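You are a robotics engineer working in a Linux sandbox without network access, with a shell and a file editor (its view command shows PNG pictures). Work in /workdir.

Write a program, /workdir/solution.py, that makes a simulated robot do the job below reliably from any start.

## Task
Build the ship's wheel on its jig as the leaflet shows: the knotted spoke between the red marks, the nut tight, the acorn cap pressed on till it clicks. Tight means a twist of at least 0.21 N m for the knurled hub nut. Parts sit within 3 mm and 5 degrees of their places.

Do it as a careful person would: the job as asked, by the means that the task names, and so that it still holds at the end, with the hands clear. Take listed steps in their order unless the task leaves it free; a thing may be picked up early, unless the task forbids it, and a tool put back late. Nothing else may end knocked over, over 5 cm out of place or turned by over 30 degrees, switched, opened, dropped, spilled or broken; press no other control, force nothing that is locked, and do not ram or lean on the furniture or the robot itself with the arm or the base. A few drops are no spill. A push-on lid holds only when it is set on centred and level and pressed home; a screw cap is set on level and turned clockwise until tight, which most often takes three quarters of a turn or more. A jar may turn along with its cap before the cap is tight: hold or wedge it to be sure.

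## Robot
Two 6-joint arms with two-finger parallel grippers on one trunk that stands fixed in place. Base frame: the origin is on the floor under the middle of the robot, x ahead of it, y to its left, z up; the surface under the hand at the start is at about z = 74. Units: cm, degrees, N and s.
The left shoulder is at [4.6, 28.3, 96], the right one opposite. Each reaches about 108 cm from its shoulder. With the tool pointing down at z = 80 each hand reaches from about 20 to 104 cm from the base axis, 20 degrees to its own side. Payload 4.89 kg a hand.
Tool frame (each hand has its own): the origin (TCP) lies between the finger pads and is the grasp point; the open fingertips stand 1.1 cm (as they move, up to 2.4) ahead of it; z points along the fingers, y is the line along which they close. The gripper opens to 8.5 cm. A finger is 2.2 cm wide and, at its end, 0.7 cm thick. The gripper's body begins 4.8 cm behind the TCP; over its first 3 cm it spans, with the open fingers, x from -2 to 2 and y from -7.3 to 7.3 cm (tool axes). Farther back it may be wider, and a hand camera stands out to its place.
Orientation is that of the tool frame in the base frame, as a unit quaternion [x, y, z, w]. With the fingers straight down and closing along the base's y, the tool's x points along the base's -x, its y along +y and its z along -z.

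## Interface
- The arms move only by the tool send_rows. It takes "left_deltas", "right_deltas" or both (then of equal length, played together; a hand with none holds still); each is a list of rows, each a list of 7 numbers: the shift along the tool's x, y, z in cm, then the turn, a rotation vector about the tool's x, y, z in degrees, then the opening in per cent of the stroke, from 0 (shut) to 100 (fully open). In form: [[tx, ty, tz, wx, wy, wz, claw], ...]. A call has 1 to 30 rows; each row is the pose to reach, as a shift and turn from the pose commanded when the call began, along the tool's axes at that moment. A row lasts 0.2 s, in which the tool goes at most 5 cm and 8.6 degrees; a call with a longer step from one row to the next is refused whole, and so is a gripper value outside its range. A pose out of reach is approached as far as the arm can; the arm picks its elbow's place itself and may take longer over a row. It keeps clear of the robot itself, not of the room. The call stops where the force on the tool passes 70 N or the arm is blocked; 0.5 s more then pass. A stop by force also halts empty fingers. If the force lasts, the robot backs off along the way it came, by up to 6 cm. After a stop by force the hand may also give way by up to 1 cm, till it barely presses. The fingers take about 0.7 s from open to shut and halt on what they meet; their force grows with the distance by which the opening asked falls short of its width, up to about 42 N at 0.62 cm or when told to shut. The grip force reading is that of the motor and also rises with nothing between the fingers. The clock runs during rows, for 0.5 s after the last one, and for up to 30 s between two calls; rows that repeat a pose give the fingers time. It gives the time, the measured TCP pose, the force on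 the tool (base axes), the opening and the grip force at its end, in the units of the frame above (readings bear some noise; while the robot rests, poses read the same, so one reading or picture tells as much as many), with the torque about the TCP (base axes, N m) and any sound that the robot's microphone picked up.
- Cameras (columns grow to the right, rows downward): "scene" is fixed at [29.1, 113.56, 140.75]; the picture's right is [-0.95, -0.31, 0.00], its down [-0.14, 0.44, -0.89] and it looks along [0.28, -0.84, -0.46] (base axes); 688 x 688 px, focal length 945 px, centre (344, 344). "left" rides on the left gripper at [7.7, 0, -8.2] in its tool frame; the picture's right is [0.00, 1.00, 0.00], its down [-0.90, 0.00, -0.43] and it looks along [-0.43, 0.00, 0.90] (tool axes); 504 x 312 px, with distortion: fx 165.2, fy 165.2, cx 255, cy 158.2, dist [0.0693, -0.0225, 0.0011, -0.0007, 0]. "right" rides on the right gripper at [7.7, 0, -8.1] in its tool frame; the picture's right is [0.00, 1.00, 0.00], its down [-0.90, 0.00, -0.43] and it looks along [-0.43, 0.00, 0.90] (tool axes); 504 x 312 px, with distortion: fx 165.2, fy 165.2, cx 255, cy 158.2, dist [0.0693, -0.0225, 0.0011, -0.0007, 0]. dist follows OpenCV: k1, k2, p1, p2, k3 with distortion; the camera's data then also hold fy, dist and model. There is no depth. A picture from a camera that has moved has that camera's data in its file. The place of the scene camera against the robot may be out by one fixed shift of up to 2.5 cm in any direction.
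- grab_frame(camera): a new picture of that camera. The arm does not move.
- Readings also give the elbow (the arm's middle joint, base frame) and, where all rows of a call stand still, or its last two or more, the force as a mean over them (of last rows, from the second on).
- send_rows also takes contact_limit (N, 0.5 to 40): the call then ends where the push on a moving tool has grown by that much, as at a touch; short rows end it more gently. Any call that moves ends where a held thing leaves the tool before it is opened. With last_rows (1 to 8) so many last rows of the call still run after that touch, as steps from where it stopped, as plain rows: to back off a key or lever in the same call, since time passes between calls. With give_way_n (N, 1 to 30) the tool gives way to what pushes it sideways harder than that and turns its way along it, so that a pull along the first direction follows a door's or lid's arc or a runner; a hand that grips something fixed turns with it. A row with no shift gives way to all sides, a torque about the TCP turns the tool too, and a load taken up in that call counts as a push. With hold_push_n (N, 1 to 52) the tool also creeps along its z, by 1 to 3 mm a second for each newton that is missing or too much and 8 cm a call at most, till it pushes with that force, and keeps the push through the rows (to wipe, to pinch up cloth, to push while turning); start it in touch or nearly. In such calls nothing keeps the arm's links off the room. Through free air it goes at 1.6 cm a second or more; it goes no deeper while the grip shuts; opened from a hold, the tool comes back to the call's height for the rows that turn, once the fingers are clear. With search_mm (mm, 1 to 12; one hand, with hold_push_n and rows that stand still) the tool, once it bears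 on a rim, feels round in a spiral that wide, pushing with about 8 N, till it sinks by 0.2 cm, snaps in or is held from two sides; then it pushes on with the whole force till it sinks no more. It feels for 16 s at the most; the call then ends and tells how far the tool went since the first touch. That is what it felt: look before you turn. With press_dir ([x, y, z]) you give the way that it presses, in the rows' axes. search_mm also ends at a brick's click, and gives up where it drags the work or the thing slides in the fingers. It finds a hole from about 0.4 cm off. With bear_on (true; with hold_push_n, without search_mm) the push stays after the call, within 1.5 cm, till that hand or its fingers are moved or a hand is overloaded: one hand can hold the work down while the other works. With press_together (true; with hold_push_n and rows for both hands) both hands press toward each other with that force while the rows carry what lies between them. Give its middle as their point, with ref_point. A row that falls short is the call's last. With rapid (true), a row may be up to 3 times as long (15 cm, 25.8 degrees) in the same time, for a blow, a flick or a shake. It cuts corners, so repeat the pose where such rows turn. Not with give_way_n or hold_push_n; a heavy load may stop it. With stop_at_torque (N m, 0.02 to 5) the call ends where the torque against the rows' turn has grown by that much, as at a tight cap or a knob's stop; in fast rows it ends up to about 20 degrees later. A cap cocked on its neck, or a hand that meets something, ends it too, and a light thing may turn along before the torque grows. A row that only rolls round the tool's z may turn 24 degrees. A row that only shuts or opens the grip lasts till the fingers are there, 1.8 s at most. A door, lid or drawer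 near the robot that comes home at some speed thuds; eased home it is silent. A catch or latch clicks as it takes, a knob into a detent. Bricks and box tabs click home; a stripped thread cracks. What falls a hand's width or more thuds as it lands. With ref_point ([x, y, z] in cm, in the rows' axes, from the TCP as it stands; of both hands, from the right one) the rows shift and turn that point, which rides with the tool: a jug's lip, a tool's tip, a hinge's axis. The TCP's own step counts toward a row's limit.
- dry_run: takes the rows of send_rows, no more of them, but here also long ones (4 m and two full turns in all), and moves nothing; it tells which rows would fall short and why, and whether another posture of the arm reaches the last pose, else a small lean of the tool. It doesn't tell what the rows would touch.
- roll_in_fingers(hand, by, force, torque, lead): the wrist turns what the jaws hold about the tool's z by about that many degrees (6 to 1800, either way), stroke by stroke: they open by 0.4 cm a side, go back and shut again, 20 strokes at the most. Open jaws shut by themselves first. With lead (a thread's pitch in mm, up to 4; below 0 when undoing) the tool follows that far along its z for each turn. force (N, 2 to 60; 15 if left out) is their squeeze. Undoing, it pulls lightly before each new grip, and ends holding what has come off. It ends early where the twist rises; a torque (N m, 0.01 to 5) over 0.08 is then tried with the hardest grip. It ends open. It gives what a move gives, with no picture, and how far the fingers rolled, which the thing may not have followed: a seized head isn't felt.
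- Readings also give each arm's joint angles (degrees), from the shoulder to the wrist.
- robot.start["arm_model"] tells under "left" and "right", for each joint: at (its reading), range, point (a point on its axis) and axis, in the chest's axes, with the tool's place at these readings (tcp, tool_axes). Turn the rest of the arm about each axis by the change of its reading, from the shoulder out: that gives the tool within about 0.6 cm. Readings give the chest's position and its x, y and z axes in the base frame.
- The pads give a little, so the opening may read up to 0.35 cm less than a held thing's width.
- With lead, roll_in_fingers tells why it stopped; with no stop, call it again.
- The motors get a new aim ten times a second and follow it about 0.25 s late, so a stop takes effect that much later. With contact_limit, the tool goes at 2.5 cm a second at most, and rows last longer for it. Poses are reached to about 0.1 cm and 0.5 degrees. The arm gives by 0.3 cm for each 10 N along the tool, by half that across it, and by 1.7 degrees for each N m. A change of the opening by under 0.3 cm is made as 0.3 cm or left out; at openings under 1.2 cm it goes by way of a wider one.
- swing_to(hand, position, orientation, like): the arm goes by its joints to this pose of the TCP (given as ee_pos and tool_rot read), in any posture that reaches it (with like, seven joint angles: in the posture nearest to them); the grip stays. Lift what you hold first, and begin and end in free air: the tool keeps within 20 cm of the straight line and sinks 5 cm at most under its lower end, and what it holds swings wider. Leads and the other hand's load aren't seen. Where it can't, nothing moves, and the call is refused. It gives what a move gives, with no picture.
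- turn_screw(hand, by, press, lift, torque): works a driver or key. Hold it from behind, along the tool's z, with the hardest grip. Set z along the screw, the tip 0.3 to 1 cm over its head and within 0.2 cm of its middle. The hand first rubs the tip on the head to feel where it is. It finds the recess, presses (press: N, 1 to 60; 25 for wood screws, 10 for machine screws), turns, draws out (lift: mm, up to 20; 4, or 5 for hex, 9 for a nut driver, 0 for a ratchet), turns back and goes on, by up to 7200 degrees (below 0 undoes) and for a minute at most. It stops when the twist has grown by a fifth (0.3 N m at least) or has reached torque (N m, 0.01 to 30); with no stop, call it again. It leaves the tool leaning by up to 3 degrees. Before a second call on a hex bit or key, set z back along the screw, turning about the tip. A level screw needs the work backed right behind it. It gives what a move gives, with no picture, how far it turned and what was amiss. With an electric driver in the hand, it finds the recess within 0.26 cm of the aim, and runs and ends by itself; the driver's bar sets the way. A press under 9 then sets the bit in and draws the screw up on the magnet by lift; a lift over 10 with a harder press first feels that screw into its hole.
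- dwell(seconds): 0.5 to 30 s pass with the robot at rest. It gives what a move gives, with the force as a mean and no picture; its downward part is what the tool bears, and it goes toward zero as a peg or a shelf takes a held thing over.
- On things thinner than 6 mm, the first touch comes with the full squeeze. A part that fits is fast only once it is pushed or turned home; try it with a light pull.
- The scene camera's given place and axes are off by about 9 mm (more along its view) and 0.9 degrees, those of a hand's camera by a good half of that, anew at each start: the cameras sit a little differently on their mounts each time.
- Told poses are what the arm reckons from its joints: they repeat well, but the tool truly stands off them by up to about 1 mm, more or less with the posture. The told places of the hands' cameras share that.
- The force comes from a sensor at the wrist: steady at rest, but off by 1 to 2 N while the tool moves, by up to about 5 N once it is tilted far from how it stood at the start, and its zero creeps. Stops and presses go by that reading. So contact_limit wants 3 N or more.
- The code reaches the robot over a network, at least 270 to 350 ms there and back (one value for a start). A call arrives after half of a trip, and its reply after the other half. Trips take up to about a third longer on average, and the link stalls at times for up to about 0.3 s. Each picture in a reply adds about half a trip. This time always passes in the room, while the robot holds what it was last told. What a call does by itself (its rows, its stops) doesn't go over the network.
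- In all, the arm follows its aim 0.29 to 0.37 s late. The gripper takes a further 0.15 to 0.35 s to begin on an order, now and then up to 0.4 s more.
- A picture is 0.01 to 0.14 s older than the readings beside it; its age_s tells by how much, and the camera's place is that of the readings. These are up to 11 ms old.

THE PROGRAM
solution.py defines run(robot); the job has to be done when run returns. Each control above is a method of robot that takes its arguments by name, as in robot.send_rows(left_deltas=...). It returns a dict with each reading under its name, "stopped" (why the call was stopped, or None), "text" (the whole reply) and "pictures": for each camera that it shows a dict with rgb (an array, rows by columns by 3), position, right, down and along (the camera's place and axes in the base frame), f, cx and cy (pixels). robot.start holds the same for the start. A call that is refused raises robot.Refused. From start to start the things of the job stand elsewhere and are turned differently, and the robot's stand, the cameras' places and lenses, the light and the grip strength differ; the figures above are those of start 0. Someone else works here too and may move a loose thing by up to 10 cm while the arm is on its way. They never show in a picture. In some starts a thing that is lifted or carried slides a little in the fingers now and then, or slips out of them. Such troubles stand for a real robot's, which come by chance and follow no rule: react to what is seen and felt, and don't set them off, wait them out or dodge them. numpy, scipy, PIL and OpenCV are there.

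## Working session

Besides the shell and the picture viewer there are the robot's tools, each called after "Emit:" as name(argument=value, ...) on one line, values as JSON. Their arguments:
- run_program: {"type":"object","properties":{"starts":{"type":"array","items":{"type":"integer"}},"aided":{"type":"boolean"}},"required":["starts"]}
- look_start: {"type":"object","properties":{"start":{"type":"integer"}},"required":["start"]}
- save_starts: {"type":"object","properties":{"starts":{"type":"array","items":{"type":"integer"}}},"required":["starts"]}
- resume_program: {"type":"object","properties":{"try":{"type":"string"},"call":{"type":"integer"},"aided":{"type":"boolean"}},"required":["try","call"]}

Start 0 reads:
clock: 0.0
left_ee_pos: [62.5, 22.72, 102.18]
left_tool_rot: [0.0, 1.0, 0.0, 0.0]
left_ft_force: [0.0, 0.0, 0.0]
left_moment: [0.0, 0.0, 0.0]
left_grip_width: 8.53
left_finger_force: 0.0
left_joint angles: [5.9, 14.3, 0.0, 91.7, 106.0, 90.0, 5.9]
left_elbow: [16.39, 40.19, 137.21]
right_ee_pos: [69.75, -35.02, 102.83]
right_tool_rot: [0.001, 1.0, -0.002, 0.001]
right_ft_force: [0.0, 0.0, 0.0]
right_moment: [0.0, 0.0, 0.0]
right_grip_width: 8.53
right_finger_force: 0.1
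right_joint angles: [-5.7, 20.0, 0.0, 83.2, 103.3, 90.2, -5.6]
right_elbow: [20.5, -42.79, 135.91]
chest position: [0.01, -0.01, 95.99]
chest axes: [[1.0, -0.0002, 0.0], [0.0002, 1.0, 0.0], [0.0, 0.0, 1.0]]
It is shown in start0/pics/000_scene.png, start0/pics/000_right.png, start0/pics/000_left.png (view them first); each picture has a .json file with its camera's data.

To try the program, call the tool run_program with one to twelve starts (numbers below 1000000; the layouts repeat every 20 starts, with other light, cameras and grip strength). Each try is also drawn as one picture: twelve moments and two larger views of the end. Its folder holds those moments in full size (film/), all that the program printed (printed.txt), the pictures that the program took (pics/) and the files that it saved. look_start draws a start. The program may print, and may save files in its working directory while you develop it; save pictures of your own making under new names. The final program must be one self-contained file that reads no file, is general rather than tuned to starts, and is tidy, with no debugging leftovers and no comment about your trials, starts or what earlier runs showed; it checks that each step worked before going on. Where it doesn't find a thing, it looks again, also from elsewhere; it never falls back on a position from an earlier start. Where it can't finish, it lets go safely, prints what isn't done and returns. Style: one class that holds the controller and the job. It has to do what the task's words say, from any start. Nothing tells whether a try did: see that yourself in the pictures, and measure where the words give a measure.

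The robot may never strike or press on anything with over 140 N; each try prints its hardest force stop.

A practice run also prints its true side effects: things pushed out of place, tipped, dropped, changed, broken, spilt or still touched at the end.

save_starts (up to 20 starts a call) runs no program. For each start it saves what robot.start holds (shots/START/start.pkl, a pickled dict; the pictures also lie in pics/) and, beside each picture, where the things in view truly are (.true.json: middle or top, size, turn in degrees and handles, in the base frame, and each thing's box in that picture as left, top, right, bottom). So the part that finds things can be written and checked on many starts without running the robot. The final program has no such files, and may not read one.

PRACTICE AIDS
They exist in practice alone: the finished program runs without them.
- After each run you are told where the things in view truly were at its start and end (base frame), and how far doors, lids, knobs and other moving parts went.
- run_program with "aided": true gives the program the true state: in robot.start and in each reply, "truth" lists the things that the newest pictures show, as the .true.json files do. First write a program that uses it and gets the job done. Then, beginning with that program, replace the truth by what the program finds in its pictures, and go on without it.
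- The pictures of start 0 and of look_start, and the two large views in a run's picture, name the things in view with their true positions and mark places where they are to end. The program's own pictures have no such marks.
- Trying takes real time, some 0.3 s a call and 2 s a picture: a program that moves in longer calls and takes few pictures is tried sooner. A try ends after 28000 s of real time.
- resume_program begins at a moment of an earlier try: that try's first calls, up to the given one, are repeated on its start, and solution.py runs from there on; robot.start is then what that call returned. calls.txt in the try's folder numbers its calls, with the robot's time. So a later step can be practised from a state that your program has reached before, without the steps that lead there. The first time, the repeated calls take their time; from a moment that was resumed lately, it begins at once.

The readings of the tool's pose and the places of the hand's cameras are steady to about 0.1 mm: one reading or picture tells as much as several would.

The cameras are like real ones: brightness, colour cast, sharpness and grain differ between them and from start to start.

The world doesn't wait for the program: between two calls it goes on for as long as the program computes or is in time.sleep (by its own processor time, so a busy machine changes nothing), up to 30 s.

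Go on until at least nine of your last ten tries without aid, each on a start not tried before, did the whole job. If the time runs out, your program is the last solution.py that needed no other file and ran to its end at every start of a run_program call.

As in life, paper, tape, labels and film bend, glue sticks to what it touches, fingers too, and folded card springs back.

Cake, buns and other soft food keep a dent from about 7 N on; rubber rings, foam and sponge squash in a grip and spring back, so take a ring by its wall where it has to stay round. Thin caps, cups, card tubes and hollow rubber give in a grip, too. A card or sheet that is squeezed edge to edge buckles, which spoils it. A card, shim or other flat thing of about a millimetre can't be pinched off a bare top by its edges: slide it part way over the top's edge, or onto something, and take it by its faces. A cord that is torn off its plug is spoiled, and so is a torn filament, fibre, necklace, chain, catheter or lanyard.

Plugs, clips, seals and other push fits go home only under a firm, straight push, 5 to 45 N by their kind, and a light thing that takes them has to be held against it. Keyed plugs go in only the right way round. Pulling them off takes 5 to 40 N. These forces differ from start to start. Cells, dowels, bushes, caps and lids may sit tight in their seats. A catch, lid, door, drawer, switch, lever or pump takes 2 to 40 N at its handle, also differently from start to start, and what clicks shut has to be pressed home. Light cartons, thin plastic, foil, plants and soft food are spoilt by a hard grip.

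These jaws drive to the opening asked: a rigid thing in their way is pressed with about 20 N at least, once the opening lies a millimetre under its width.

```bash
cd /workdir; ls -laR . | head -50; cat start0/pics/*.json; nproc; free -g; python3 -c "import cv2, numpy, scipy, sys; print(cv2.__version__, numpy.__version__, scipy.__version__, sys.version)"
```

```text
.:
total 16
drwxr-xr-x  4 agent agent 4096 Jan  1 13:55 .
drwxr-xr-x 22 root  root  4096 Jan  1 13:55 ..
drwxr-xr-x  2 agent agent 4096 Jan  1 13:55 pics
drwxr-xr-x  3 agent agent 4096 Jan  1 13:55 start0

./pics:
total 8
drwxr-xr-x 2 agent agent 4096 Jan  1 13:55 .
drwxr-xr-x 4 agent agent 4096 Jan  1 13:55 ..

./start0:
total 12
drwxr-xr-x 3 agent agent 4096 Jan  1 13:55 .
drwxr-xr-x 4 agent agent 4096 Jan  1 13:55 ..
drwxr-xr-x 2 agent agent 4096 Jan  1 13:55 pics

./start0/pics:
total 1248
drwxr-xr-x 2 agent agent   4096 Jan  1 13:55 .
drwxr-xr-x 3 agent agent   4096 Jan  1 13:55 ..
-rw-r--r-- 1 agent agent    274 Jan  1  1970 000_left.json
-rw-r--r-- 1 agent agent 271822 Jan  1  1970 000_left.png
-rw-r--r-- 1 agent agent    274 Jan  1  1970 000_right.json
-rw-r--r-- 1 agent agent 263908 Jan  1  1970 000_right.png
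-rw-r--r-- 1 agent agent    195 Jan  1  1970 000_scene.json
-rw-r--r-- 1 agent agent 713313 Jan  1  1970 000_scene.png
{"position": [54.85, 22.63, 110.32], "right": [0.0013, 1.0, -0.0006], "down": [0.9026, -0.0009, 0.4303], "along": [0.4303, -0.0011, -0.9026], "f": 165.2, "cx": 255.0, "cy": 158.2, "fy": 165.2, "dist": [0.0693, -0.0225, 0.0011, -0.0007, 0], "model": "radial", "age_s": 0.039}{"position": [62.01, -35.04, 110.96], "right": [0.0025, 1.0, -0.0044], "down": [0.9023, -0.0004, 0.4313], "along": [0.4313, -0.005, -0.9023], "f": 165.2, "cx": 255.0, "cy": 158.2, "fy": 165.2, "dist": [0.0693, -0.0225, 0.0011, -0.0007, 0], "model": "radial", "age_s": 0.033}{"position": [29.1, 113.56, 140.75], "right": [-0.9501, -0.312, 0.0], "down": [-0.143, 0.4356, -0.8887], "along": [0.2772, -0.8443, -0.4585], "f": 945.1, "cx": 344.0, "cy": 344.0, "age_s": 0.042}2
               total        used        free      shared  buff/cache   available
Mem:               3           0           3           0           0           3
Swap:              0           0           0
4.12.0 2.3.5 1.16.1 3.13.15 (main, Aug  5 2026, 12:25:43) [GCC 15.3.0]
```

View /workdir/start0/pics/000_scene.png

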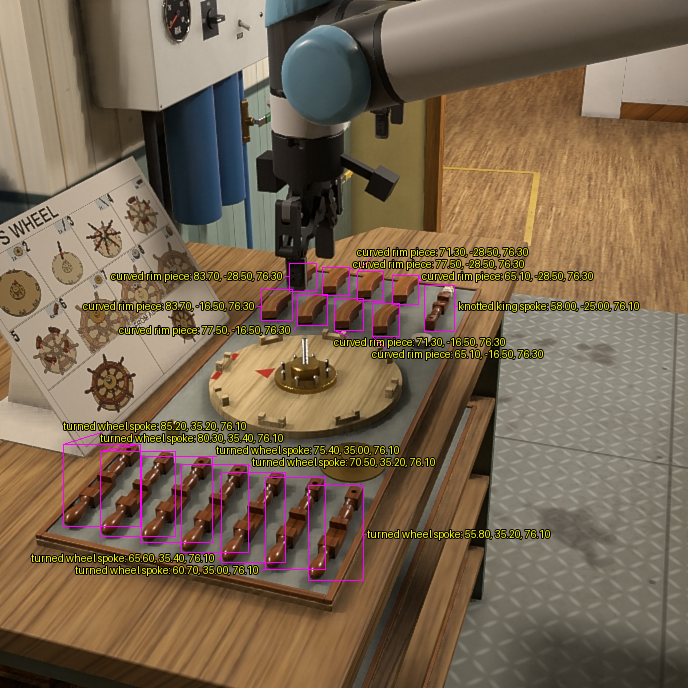

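View /workdir/start0/pics/000_right.png

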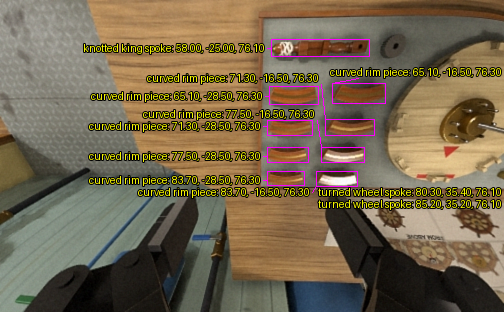

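View /workdir/start0/pics/000_left.png

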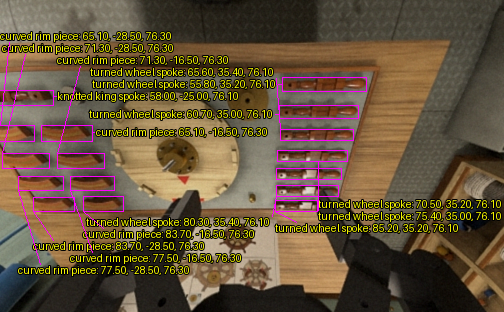

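Emit:
save_starts(starts=[0,1,2,3,4,5,6,7,8,9,10,11,12,13,14,15,16,17,18,19])

```text
shots/0: start.pkl, pics/000_scene.true.json, pics/000_right.true.json, pics/000_left.true.json
shots/1: start.pkl, pics/000_scene.true.json, pics/000_right.true.json, pics/000_left.true.json
shots/2: start.pkl, pics/000_scene.true.json, pics/000_right.true.json, pics/000_left.true.json
shots/3: start.pkl, pics/000_scene.true.json, pics/000_right.true.json, pics/000_left.true.json
shots/4: start.pkl, pics/000_scene.true.json, pics/000_right.true.json, pics/000_left.true.json
shots/5: start.pkl, pics/000_scene.true.json, pics/000_right.true.json, pics/000_left.true.json
shots/6: start.pkl, pics/000_scene.true.json, pics/000_right.true.json, pics/000_left.true.json
shots/7: start.pkl, pics/000_scene.true.json, pics/000_right.true.json, pics/000_left.true.json
shots/8: start.pkl, pics/000_scene.true.json, pics/000_right.true.json, pics/000_left.true.json
shots/9: start.pkl, pics/000_scene.true.json, pics/000_right.true.json, pics/000_left.true.json
shots/10: start.pkl, pics/000_scene.true.json, pics/000_right.true.json, pics/000_left.true.json
shots/11: start.pkl, pics/000_scene.true.json, pics/000_right.true.json, pics/000_left.true.json
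shots/12: start.pkl, pics/000_scene.true.json, pics/000_right.true.json, pics/000_left.true.json
shots/13: start.pkl, pics/000_scene.true.json, pics/000_right.true.json, pics/000_left.true.json
shots/14: start.pkl, pics/000_scene.true.json, pics/000_right.true.json, pics/000_left.true.json
shots/15: start.pkl, pics/000_scene.true.json, pics/000_right.true.json, pics/000_left.true.json
shots/16: start.pkl, pics/000_scene.true.json, pics/000_right.true.json, pics/000_left.true.json
shots/17: start.pkl, pics/000_scene.true.json, pics/000_right.true.json, pics/000_left.true.json
shots/18: start.pkl, pics/000_scene.true.json, pics/000_right.true.json, pics/000_left.true.json
shots/19: start.pkl, pics/000_scene.true.json, pics/000_right.true.json, pics/000_left.true.json
```

```bash
cd /workdir; ls -R shots/0; cat shots/0/pics/000_scene.true.json; echo; cat shots/0/pics/000_left.true.json; echo; python3 -c "
import pickle
s=pickle.load(open('shots/0/start.pkl','rb'))
for k,v in s.items():
    if k=='pictures':
        for c,p in v.items(): print(c,{a:(b if a!='rgb' else b.shape) for a,b in p.items()})
    else: print(k,repr(v))
"
```

```text
shots/0:
pics
start.pkl

shots/0/pics:
000_left.json
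000_left.png
000_left.true.json
000_right.json
000_right.png
000_right.true.json
000_scene.json
000_scene.png
000_scene.true.json
{"time_s": 0.0, "things": [{"name": "knotted king spoke", "centre": [58.0, -25.0, 76.1], "size": [15.4, 2.0, 1.8], "yaw": -90.0, "tilt": 0, "foot_top_z": [75.2, 77.0], "box": [424, 285, 454, 331]}, {"name": "turned wheel spoke", "centre": [55.8, 35.2, 76.1], "size": [15.2, 2.0, 1.8], "yaw": 90.0, "tilt": 0, "foot_top_z": [75.2, 77.0], "box": [308, 485, 363, 580]}, {"name": "turned wheel spoke", "centre": [60.7, 35.0, 76.1], "size": [15.2, 2.0, 1.8], "yaw": 90.0, "tilt": 0, "foot_top_z": [75.2, 77.0], "box": [265, 477, 325, 569]}, {"name": "turned wheel spoke", "centre": [65.6, 35.4, 76.1], "size": [15.2, 2.0, 1.8], "yaw": 90.0, "tilt": 0, "foot_top_z": [75.2, 77.0], "box": [221, 472, 285, 562]}, {"name": "turned wheel spoke", "centre": [70.5, 35.2, 76.1], "size": [15.2, 2.0, 1.8], "yaw": 90.0, "tilt": 0, "foot_top_z": [75.2, 77.0], "box": [181, 464, 248, 552]}, {"name": "turned wheel spoke", "centre": [75.4, 35.0, 76.1], "size": [15.2, 2.0, 1.8], "yaw": 90.0, "tilt": 0, "foot_top_z": [75.2, 77.0], "box": [141, 456, 212, 542]}, {"name": "turned wheel spoke", "centre": [80.3, 35.4, 76.1], "size": [15.2, 2.0, 1.8], "yaw": 90.0, "tilt": 0, "foot_top_z": [75.2, 77.0], "box": [100, 451, 175, 536]}, {"name": "turned wheel spoke", "centre": [85.2, 35.2, 76.1], "size": [15.2, 2.0, 1.8], "yaw": 90.0, "tilt": 0, "foot_top_z": [75.2, 77.0], "box": [63, 444, 140, 526]}, {"name": "curved rim piece", "centre": [83.7, -16.5, 76.3], "size": [3.1, 9.0, 2.2], "yaw": 0.0, "tilt": 0, "foot_top_z": [75.2, 77.4], "box": [261, 289, 292, 320]}, {"name": "curved rim piece", "centre": [83.7, -28.5, 76.3], "size": [3.1, 9.0, 2.2], "yaw": 0.0, "tilt": 0, "foot_top_z": [75.2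, 77.4], "box": [289, 263, 316, 291]}, {"name": "curved rim piece", "centre": [77.5, -16.5, 76.3], "size": [3.1, 9.0, 2.2], "yaw": 0.0, "tilt": 0, "foot_top_z": [75.2, 77.4], "box": [297, 294, 327, 325]}, {"name": "curved rim piece", "centre": [77.5, -28.5, 76.3], "size": [3.1, 9.0, 2.2], "yaw": 0.0, "tilt": 0, "foot_top_z": [75.2, 77.4], "box": [322, 267, 349, 295]}, {"name": "curved rim piece", "centre": [71.3, -16.5, 76.3], "size": [3.1, 9.0, 2.2], "yaw": 0.0, "tilt": 0, "foot_top_z": [75.2, 77.4], "box": [334, 298, 363, 330]}, {"name": "curved rim piece", "centre": [71.3, -28.5, 76.3], "size": [3.1, 9.0, 2.2], "yaw": 0.0, "tilt": 0, "foot_top_z": [75.2, 77.4], "box": [357, 271, 383, 300]}, {"name": "curved rim piece", "centre": [65.1, -16.5, 76.3], "size": [3.1, 9.0, 2.2], "yaw": 0.0, "tilt": 0, "foot_top_z": [75.2, 77.4], "box": [372, 303, 399, 336]}, {"name": "curved rim piece", "centre": [65.1, -28.5, 76.3], "size": [3.1, 9.0, 2.2], "yaw": 0.0, "tilt": 0, "foot_top_z": [75.2, 77.4], "box": [392, 275, 418, 304]}]}
{"time_s": 0.0, "things": [{"name": "knotted king spoke", "centre": [58.0, -25.0, 76.1], "size": [15.4, 2.0, 1.8], "yaw": -90.0, "tilt": 0, "foot_top_z": [75.2, 77.0], "box": [-26, 90, 53, 105]}, {"name": "turned wheel spoke", "centre": [55.8, 35.2, 76.1], "size": [15.2, 2.0, 1.8], "yaw": 90.0, "tilt": 0, "foot_top_z": [75.2, 77.0], "box": [282, 77, 366, 91]}, {"name": "turned wheel spoke", "centre": [60.7, 35.0, 76.1], "size": [15.2, 2.0, 1.8], "yaw": 90.0, "tilt": 0, "foot_top_z": [75.2, 77.0], "box": [279, 105, 358, 118]}, {"name": "turned wheel spoke", "centre": [65.6, 35.4, 76.1], "size": [15.2, 2.0, 1.8], "yaw": 90.0, "tilt": 0, "foot_top_z": [75.2, 77.0], "box": [280, 129, 353, 140]}, {"name": "turned wheel spoke", "centre": [70.5, 35.2, 76.1], "size":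 [15.2, 2.0, 1.8], "yaw": 90.0, "tilt": 0, "foot_top_z": [75.2, 77.0], "box": [277, 150, 347, 161]}, {"name": "turned wheel spoke", "centre": [75.4, 35.0, 76.1], "size": [15.2, 2.0, 1.8], "yaw": 90.0, "tilt": 0, "foot_top_z": [75.2, 77.0], "box": [276, 168, 341, 179]}, {"name": "turned wheel spoke", "centre": [80.3, 35.4, 76.1], "size": [15.2, 2.0, 1.8], "yaw": 90.0, "tilt": 0, "foot_top_z": [75.2, 77.0], "box": [276, 185, 338, 196]}, {"name": "turned wheel spoke", "centre": [85.2, 35.2, 76.1], "size": [15.2, 2.0, 1.8], "yaw": 90.0, "tilt": 0, "foot_top_z": [75.2, 77.0], "box": [275, 200, 317, 211]}, {"name": "curved rim piece", "centre": [83.7, -16.5, 76.3], "size": [3.1, 9.0, 2.2], "yaw": 0.0, "tilt": 0, "foot_top_z": [75.2, 77.4], "box": [83, 196, 123, 211]}, {"name": "curved rim piece", "centre": [83.7, -28.5, 76.3], "size": [3.1, 9.0, 2.2], "yaw": 0.0, "tilt": 0, "foot_top_z": [75.2, 77.4], "box": [33, 197, 74, 211]}, {"name": "curved rim piece", "centre": [77.5, -16.5, 76.3], "size": [3.1, 9.0, 2.2], "yaw": 0.0, "tilt": 0, "foot_top_z": [75.2, 77.4], "box": [70, 176, 114, 190]}, {"name": "curved rim piece", "centre": [77.5, -28.5, 76.3], "size": [3.1, 9.0, 2.2], "yaw": 0.0, "tilt": 0, "foot_top_z": [75.2, 77.4], "box": [18, 176, 63, 190]}, {"name": "curved rim piece", "centre": [71.3, -16.5, 76.3], "size": [3.1, 9.0, 2.2], "yaw": 0.0, "tilt": 0, "foot_top_z": [75.2, 77.4], "box": [57, 153, 104, 168]}, {"name": "curved rim piece", "centre": [71.3, -28.5, 76.3], "size": [3.1, 9.0, 2.2], "yaw": 0.0, "tilt": 0, "foot_top_z": [75.2, 77.4], "box": [2, 153, 49, 168]}, {"name": "curved rim piece", "centre": [65.1, -16.5, 76.3], "size": [3.1, 9.0, 2.2], "yaw": 0.0, "tilt": 0, "foot_top_z": [75.2, 77.4], "box": [41, 125, 92, 141]}, {"name": "curved rim piece", "centre": [65.1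, -28.5, 76.3], "size": [3.1, 9.0, 2.2], "yaw": 0.0, "tilt": 0, "foot_top_z": [75.2, 77.4], "box": [-15, 125, 34, 141]}]}
stopped None
text 'clock: 0.0\nleft_ee_pos: [62.5, 22.72, 102.18]\nleft_tool_rot: [0.0, 1.0, 0.0, 0.0]\nleft_ft_force: [0.0, 0.0, 0.0]\nleft_moment: [0.0, 0.0, 0.0]\nleft_grip_width: 8.53\nleft_finger_force: 0.0\nleft_joint angles: [5.9, 14.3, 0.0, 91.7, 106.0, 90.0, 5.9]\nleft_elbow: [16.39, 40.19, 137.21]\nright_ee_pos: [69.75, -35.02, 102.83]\nright_tool_rot: [0.001, 1.0, -0.002, 0.001]\nright_ft_force: [0.0, 0.0, 0.0]\nright_moment: [0.0, 0.0, 0.0]\nright_grip_width: 8.53\nright_finger_force: 0.1\nright_joint angles: [-5.7, 20.0, 0.0, 83.2, 103.3, 90.2, -5.6]\nright_elbow: [20.5, -42.79, 135.91]\nchest position: [0.01, -0.01, 95.99]\nchest axes: [[1.0, -0.0002, 0.0], [0.0002, 1.0, 0.0], [0.0, 0.0, 1.0]]'
clock 0.0
left_ee_pos [62.5, 22.72, 102.18]
left_tool_rot [0.0, 1.0, 0.0, 0.0]
left_ft_force [0.0, 0.0, 0.0]
left_moment [0.0, 0.0, 0.0]
left_grip_width 8.53
left_finger_force 0.0
left_joint angles [5.9, 14.3, 0.0, 91.7, 106.0, 90.0, 5.9]
left_elbow [16.39, 40.19, 137.21]
right_ee_pos [69.75, -35.02, 102.83]
right_tool_rot [0.001, 1.0, -0.002, 0.001]
right_ft_force [0.0, 0.0, 0.0]
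right_moment [0.0, 0.0, 0.0]
right_grip_width 8.53
right_finger_force 0.1
right_joint angles [-5.7, 20.0, 0.0, 83.2, 103.3, 90.2, -5.6]
right_elbow [20.5, -42.79, 135.91]
chest position [0.01, -0.01, 95.99]
chest axes [[1.0, -0.0002, 0.0], [0.0002, 1.0, 0.0], [0.0, 0.0, 1.0]]
scene {'position': array([ 29.1 , 113.56, 140.75]), 'right': array([-0.9501, -0.312 ,  0.    ]), 'down': array([-0.143 ,  0.4356, -0.8887]), 'along': array([ 0.2772, -0.8443, -0.4585]), 'f': 945.1, 'cx': 344.0, 'cy': 344.0, 'age_s': 0.042, 'rgb': (688, 688, 3)}
right {'position': array([ 62.01, -35.04, 110.96]), 'right': array([ 0.0025,  1.    , -0.0044]), 'down': array([ 9.023e-01, -4.000e-04,  4.313e-01]), 'along': array([ 0.4313, -0.005 , -0.9023]), 'f': 165.2, 'cx': 255.0, 'cy': 158.2, 'fy': 165.2, 'dist': array([ 0.0693, -0.0225,  0.0011, -0.0007,  0.    ]), 'model': 'radial', 'age_s': 0.033, 'rgb': (312, 504, 3)}
left {'position': array([ 54.85,  22.63, 110.32]), 'right': array([ 1.3e-03,  1.0e+00, -6.0e-04]), 'down': array([ 9.026e-01, -9.000e-04,  4.303e-01]), 'along': array([ 0.4303, -0.0011, -0.9026]), 'f': 165.2, 'cx': 255.0, 'cy': 158.2, 'fy': 165.2, 'dist': array([ 0.0693, -0.0225,  0.0011, -0.0007,  0.    ]), 'model': 'radial', 'age_s': 0.039, 'rgb': (312, 504, 3)}
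arm_model {'left': {'at': [5.88, 14.26, 0.0, 91.7, 105.97, 90.03, 5.87], 'range': [[-170.0, 170.0], [-95.0, 112.0], [0.0, 0.0], [2.0, 164.0], [-66.0, 273.0], [-170.0, 170.0], [-175.0, 175.0]], 'point': [[6.0, 42.0, 0.0], [4.59, 28.27, 0.0], [4.59, 28.27, 0.0], [16.34, 40.23, 41.19], [53.83, 36.37, 30.41], [52.53, 23.74, 30.41], [62.48, 22.71, 20.41]], 'axis': [[0.0, 0.0, -1.0], [0.1025, 0.9947, 0.0], [0.0, 0.0, 0.0], [0.1025, 0.9947, 0.0], [-0.1025, -0.9947, 0.0], [0.9947, -0.1025, 0.0001], [-0.0001, -0.0005, 1.0]], 'slides': [False, False, False, False, False, False, False], 'tcp': [62.48, 22.72, 6.2], 'tool_axes': [[-1.0, 0.0003, -0.0001], [0.0003, 1.0, 0.0005], [0.0001, 0.0005, -1.0]]}, 'right': {'at': [-5.73, 19.97, 0.0, 83.19, 103.27, 90.17, -5.64], 'range': [[-170.0, 170.0], [-95.0, 112.0], [0.0, 0.0], [2.0, 164.0], [-66.0, 273.0], [-170.0, 170.0], [-175.0, 175.0]], 'point': [[6.0, -42.0, 0.0], [7.38, -28.27, 0.0], [7.38, -28.27, 0.0], [20.52, -42.75, 39.94], [58.49, -46.57, 31.01], [59.76, -33.93, 31.01], [69.73, -34.96, 21.03]], 'axis': [[0.0, 0.0, 1.0], [0.0999, 0.995, 0.0], [0.0, 0.0, 0.0], [0.0999, 0.995, 0.0], [-0.0999, -0.995, 0.0], [-0.995, 0.0999, -0.0018], [0.0014, -0.0032, -1.0]], 'slides': [False, False, False, False, False, False, False], 'tcp': [69.75, -35.01, 6.83], 'tool_axes': [[-1.0, 0.0016, -0.0014], [0.0016, 1.0, -0.0032], [0.0014, -0.0032, -1.0]]}}
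```

```bash
cd /workdir; mkdir -p tmp; python3 -c "
import pickle, numpy as np, cv2
ims=[]
for i in range(20):
    s=pickle.load(open(f'shots/{i}/start.pkl','rb'))
    ims.append(s['pictures']['scene']['rgb'])
    p=s['pictures']['scene']
    print(i, s['left_ee_pos'], s['right_ee_pos'], s['chest position'], p['position'], p['f'], s['pictures']['left']['f'], s['pictures']['left']['rgb'].shape, p['rgb'].shape)
for k in range(0,20,6):
    t=[cv2.resize(a,(600,600),interpolation=cv2.INTER_AREA) for a in ims[k:k+6]]
    while len(t)<6: t.append(np.zeros_like(t[0]))
    cv2.imwrite(f'tmp/sc{k}.png',np.vstack([np.hstack(t[:3]),np.hstack(t[3:])])[:,:,::-1])
cv2.imwrite('tmp/z0.png',cv2.resize(ims[0][140:620,0:520],None,fx=3,fy=3,interpolation=cv2.INTER_CUBIC)[:,:,::-1])
"
python3 -c "
import json
for i in range(20):
    th={}
    for c in ['scene','left','right']:
        for t in json.load(open(f'/workdir/shots/{i}/pics/000_{c}.true.json'))['things']:
            th[(t['name'],tuple(t['centre']))]=t
    print(i)
    names=sorted(set(k[0] for k in th))
    for n in names:
        l=[t for k,t in th.items() if k[0]==n]
        print('  ',n,len(l),l[0]['size'],[(tuple(t['centre']),t['yaw']) for t in l[:2]])
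"
```

```text
0 [62.5, 22.72, 102.18] [69.75, -35.02, 102.83] [0.01, -0.01, 95.99] [ 29.1  113.56 140.75] 945.1 165.2 (312, 504, 3) (688, 688, 3)
1 [60.84, 17.91, 103.51] [59.44, -41.22, 106.74] [0.0, -0.0, 96.0] [ 32.76 -85.98 126.62] 717.3 165.2 (312, 504, 3) (688, 688, 3)
2 [60.31, 21.77, 109.89] [59.24, -21.81, 102.53] [0.0, -0.02, 96.0] [ 22.76  82.4  117.34] 636.2 165.2 (312, 504, 3) (688, 688, 3)
3 [61.94, 18.58, 108.56] [56.77, -29.97, 103.17] [0.0, 0.0, 96.0] [ 14.72  66.81 126.73] 589.5 165.2 (312, 504, 3) (688, 688, 3)
4 [53.4, 17.05, 105.34] [62.38, -34.46, 102.74] [-0.01, 0.01, 96.0] [ 36.07  76.71 109.03] 659.8 165.2 (312, 504, 3) (688, 688, 3)
5 [67.47, 26.1, 103.89] [70.74, -31.06, 103.12] [-0.03, -0.01, 96.0] [ 10.45  71.89 119.14] 611.3 165.2 (312, 504, 3) (688, 688, 3)
6 [62.85, 24.48, 105.47] [66.62, -23.77, 105.97] [-0.01, -0.01, 96.0] [  37.19 -109.66  129.51] 945.1 165.2 (312, 504, 3) (688, 688, 3)
7 [63.37, 14.14, 103.05] [55.0, -32.57, 104.93] [-0.01, 0.01, 96.0] [ 33.84  75.89 106.94] 639.8 165.2 (312, 504, 3) (688, 688, 3)
8 [61.03, 19.11, 103.4] [69.2, -34.8, 104.9] [0.01, 0.01, 96.01] [ 10.1  -72.59 107.77] 678.6 165.2 (312, 504, 3) (688, 688, 3)
9 [50.59, 24.17, 107.84] [56.71, -21.69, 100.69] [-0.0, -0.0, 95.99] [ 19.68 -59.37 110.95] 676.5 165.2 (312, 504, 3) (688, 688, 3)
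10 [52.91, 18.48, 103.36] [54.17, -28.59, 103.12] [-0.01, -0.01, 95.99] [ 73.27  84.94 111.98] 768.4 165.2 (312, 504, 3) (688, 688, 3)
11 [62.02, 27.89, 108.72] [65.57, -31.65, 99.48] [-0.0, -0.01, 96.0] [ 29.74 109.71 132.83] 945.1 165.2 (312, 504, 3) (688, 688, 3)
12 [53.3, 17.33, 109.73] [67.86, -37.72, 105.52] [0.0, 0.01, 96.01] [  3.73  59.   108.36] 565.2 165.2 (312, 504, 3) (688, 688, 3)
13 [59.29, 33.55, 109.27] [39.79, -59.45, 99.7] [-0.0, 0.01, 95.98] [ 62.83  97.31 110.38] 761.7 165.2 (312, 504, 3) (688, 688, 3)
14 [61.1, 18.59, 99.46] [52.0, -36.28, 104.36] [0.0, -0.02, 96.0] [ 41.86 -86.92 116.37] 714.7 165.2 (312, 504, 3) (688, 688, 3)
15 [54.5, 12.96, 104.75] [59.49, -44.23, 102.38] [0.01, -0.01, 95.99] [ 40.49  73.67 109.58] 677.7 165.2 (312, 504, 3) (688, 688, 3)
16 [61.77, 15.66, 106.03] [64.07, -42.35, 106.86] [-0.01, -0.0, 96.0] [  0.96  55.65 124.79] 765.2 165.2 (312, 504, 3) (688, 688, 3)
17 [52.36, 19.95, 105.87] [63.13, -30.68, 109.6] [-0.02, 0.01, 95.98] [ 42.92  73.32 112.97] 631.2 165.2 (312, 504, 3) (688, 688, 3)
18 [63.83, 31.12, 109.29] [60.07, -20.6, 108.65] [-0.0, 0.01, 96.02] [ 24.06  77.35 107.93] 588.6 165.2 (312, 504, 3) (688, 688, 3)
19 [58.58, 21.58, 103.46] [54.17, -31.4, 108.41] [-0.01, -0.02, 96.0] [ 22.12 -76.19 126.95] 704.0 165.2 (312, 504, 3) (688, 688, 3)
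0
   curved rim piece 8 [3.1, 9.0, 2.2] [((83.7, -16.5, 76.3), 0.0), ((83.7, -28.5, 76.3), 0.0)]
   knotted king spoke 1 [15.4, 2.0, 1.8] [((58.0, -25.0, 76.1), -90.0)]
   turned wheel spoke 7 [15.2, 2.0, 1.8] [((55.8, 35.2, 76.1), 90.0), ((60.7, 35.0, 76.1), 90.0)]
1
   curved rim piece 8 [3.1, 9.0, 2.2] [((83.7, -31.5, 76.3), 0.0), ((83.7, -43.5, 76.3), 0.0)]
   knotted king spoke 1 [15.4, 2.0, 1.8] [((58.0, -40.0, 76.1), -90.0)]
   turned wheel spoke 7 [15.2, 2.0, 1.8] [((55.8, 20.2, 76.1), 90.0), ((60.7, 20.0, 76.1), 90.0)]
2
   curved rim piece 8 [3.1, 9.0, 2.2] [((83.7, -16.5, 76.3), 0.0), ((83.7, -28.5, 76.3), 0.0)]
   knotted king spoke 1 [15.4, 2.0, 1.8] [((58.0, -25.0, 76.1), -90.0)]
   turned wheel spoke 7 [15.2, 2.0, 1.8] [((55.8, 35.2, 76.1), 90.0), ((60.7, 35.0, 76.1), 90.0)]
3
   curved rim piece 8 [3.1, 9.0, 2.2] [((83.7, -21.5, 76.3), 0.0), ((83.7, -33.5, 76.3), 0.0)]
   knotted king spoke 1 [15.4, 2.0, 1.8] [((56.6, -31.4, 76.1), 105.0)]
   turned wheel spoke 7 [15.2, 2.0, 1.8] [((55.8, 30.2, 76.1), 90.0), ((60.7, 30.0, 76.1), 90.0)]
4
   curved rim piece 8 [3.1, 9.0, 2.2] [((83.7, -26.5, 76.3), 0.0), ((83.7, -38.5, 76.3), 0.0)]
   knotted king spoke 1 [15.4, 2.0, 1.8] [((58.0, -35.0, 76.1), -90.0)]
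   turned wheel spoke 7 [15.2, 2.0, 1.8] [((55.8, 25.2, 76.1), 90.0), ((60.7, 25.0, 76.1), 90.0)]
5
   curved rim piece 8 [3.1, 9.0, 2.2] [((78.7, -21.5, 76.3), 0.0), ((78.7, -33.5, 76.3), 0.0)]
   knotted king spoke 1 [15.4, 2.0, 1.8] [((53.0, -30.0, 76.1), -90.0)]
   turned wheel spoke 7 [15.2, 2.0, 1.8] [((50.8, 30.2, 76.1), 90.0), ((55.7, 30.0, 76.1), 90.0)]
6
   curved rim piece 8 [3.1, 9.0, 2.2] [((83.7, -16.5, 76.3), 0.0), ((83.7, -28.5, 76.3), 0.0)]
   knotted king spoke 1 [15.4, 2.0, 1.8] [((58.0, -25.0, 76.1), -90.0)]
   turned wheel spoke 7 [15.2, 2.0, 1.8] [((55.8, 35.2, 76.1), 90.0), ((60.7, 35.0, 76.1), 90.0)]
7
   curved rim piece 8 [3.1, 9.0, 2.2] [((88.7, -26.5, 76.3), 0.0), ((88.7, -38.5, 76.3), 0.0)]
   knotted king spoke 1 [15.4, 2.0, 1.8] [((63.0, -35.0, 76.1), -90.0)]
   turned wheel spoke 7 [15.2, 2.0, 1.8] [((60.8, 25.2, 76.1), 90.0), ((65.7, 25.0, 76.1), 90.0)]
8
   curved rim piece 8 [3.1, 9.0, 2.2] [((88.7, -26.5, 76.3), 0.0), ((88.7, -38.5, 76.3), 0.0)]
   knotted king spoke 1 [15.4, 2.0, 1.8] [((63.0, -35.0, 76.1), -90.0)]
   turned wheel spoke 7 [15.2, 2.0, 1.8] [((60.8, 25.2, 76.1), 90.0), ((65.7, 25.0, 76.1), 90.0)]
9
   curved rim piece 8 [3.1, 9.0, 2.2] [((93.7, -11.5, 76.3), 0.0), ((93.7, -23.5, 76.3), 0.0)]
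   knotted king spoke 1 [15.4, 2.0, 1.8] [((68.0, -20.0, 76.1), -90.0)]
   turned wheel spoke 7 [15.2, 2.0, 1.8] [((65.8, 40.2, 76.1), 90.0), ((70.7, 40.0, 76.1), 90.0)]
10
   curved rim piece 8 [3.1, 9.0, 2.2] [((93.7, -21.5, 76.3), 0.0), ((93.7, -33.5, 76.3), 0.0)]
   knotted king spoke 1 [15.4, 2.0, 1.8] [((68.0, -30.0, 76.1), -90.0)]
   turned wheel spoke 7 [15.2, 2.0, 1.8] [((66.1, 28.9, 76.1), -86.0), ((70.7, 30.0, 76.1), 90.0)]
11
   curved rim piece 8 [3.1, 9.0, 2.2] [((88.7, -21.5, 76.3), 0.0), ((88.7, -33.5, 76.3), 0.0)]
   knotted king spoke 1 [15.4, 2.0, 1.8] [((63.0, -30.0, 76.1), -90.0)]
   turned wheel spoke 7 [15.2, 2.0, 1.8] [((60.8, 30.2, 76.1), 90.0), ((65.7, 30.0, 76.1), 90.0)]
12
   curved rim piece 8 [3.1, 9.0, 2.2] [((88.7, -21.5, 76.3), 0.0), ((88.7, -33.5, 76.3), 0.0)]
   knotted king spoke 1 [15.4, 2.0, 1.8] [((63.0, -30.0, 76.1), -90.0)]
   turned wheel spoke 7 [15.2, 2.0, 1.8] [((60.8, 30.2, 76.1), 90.0), ((65.7, 30.0, 76.1), 90.0)]
13
   curved rim piece 8 [3.1, 9.0, 2.2] [((98.7, -11.5, 76.3), 0.0), ((98.7, -23.5, 76.3), 0.0)]
   knotted king spoke 1 [15.4, 2.0, 1.8] [((73.0, -20.0, 76.1), -90.0)]
   turned wheel spoke 7 [15.2, 2.0, 1.8] [((70.8, 40.2, 76.1), 90.0), ((75.7, 40.0, 76.1), 90.0)]
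14
   curved rim piece 8 [3.1, 9.0, 2.2] [((98.7, -31.5, 76.3), 0.0), ((98.7, -43.5, 76.3), 0.0)]
   knotted king spoke 1 [15.4, 2.0, 1.8] [((73.0, -40.0, 76.1), -90.0)]
   turned wheel spoke 7 [15.2, 2.0, 1.8] [((70.8, 20.2, 76.1), 90.0), ((75.7, 20.0, 76.1), 90.0)]
15
   curved rim piece 8 [3.1, 9.0, 2.2] [((83.7, -31.5, 76.3), 0.0), ((83.7, -43.5, 76.3), 0.0)]
   knotted king spoke 1 [15.4, 2.0, 1.8] [((58.0, -40.0, 76.1), -90.0)]
   turned wheel spoke 7 [15.2, 2.0, 1.8] [((55.8, 20.2, 76.1), 90.0), ((60.7, 20.0, 76.1), 90.0)]
16
   curved rim piece 8 [3.1, 9.0, 2.2] [((78.7, -26.5, 76.3), 0.0), ((78.7, -38.5, 76.3), 0.0)]
   knotted king spoke 1 [15.4, 2.0, 1.8] [((53.0, -35.0, 76.1), -90.0)]
   turned wheel spoke 7 [15.2, 2.0, 1.8] [((51.6, 27.0, 76.2), 84.0), ((55.7, 25.0, 76.1), 90.0)]
17
   curved rim piece 8 [3.1, 9.0, 2.2] [((98.7, -26.5, 76.3), 0.0), ((98.7, -38.5, 76.3), 0.0)]
   knotted king spoke 1 [15.4, 2.0, 1.8] [((73.0, -35.0, 76.1), -90.0)]
   turned wheel spoke 7 [15.2, 2.0, 1.8] [((70.8, 25.2, 76.1), 90.0), ((75.7, 25.0, 76.1), 90.0)]
18
   curved rim piece 8 [3.1, 9.0, 2.2] [((93.7, -16.5, 76.3), 0.0), ((93.7, -28.5, 76.3), 0.0)]
   knotted king spoke 1 [15.4, 2.0, 1.8] [((68.0, -25.0, 76.1), -90.0)]
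   turned wheel spoke 7 [15.2, 2.0, 1.8] [((65.8, 35.2, 76.1), 90.0), ((70.7, 35.0, 76.1), 90.0)]
19
   curved rim piece 8 [3.1, 9.0, 2.2] [((83.7, -26.5, 76.3), 0.0), ((83.7, -38.5, 76.3), 0.0)]
   knotted king spoke 1 [15.4, 2.0, 1.8] [((58.0, -35.0, 76.1), -90.0)]
   turned wheel spoke 7 [15.2, 2.0, 1.8] [((55.8, 25.2, 76.1), 90.0), ((60.7, 25.0, 76.1), 90.0)]
```

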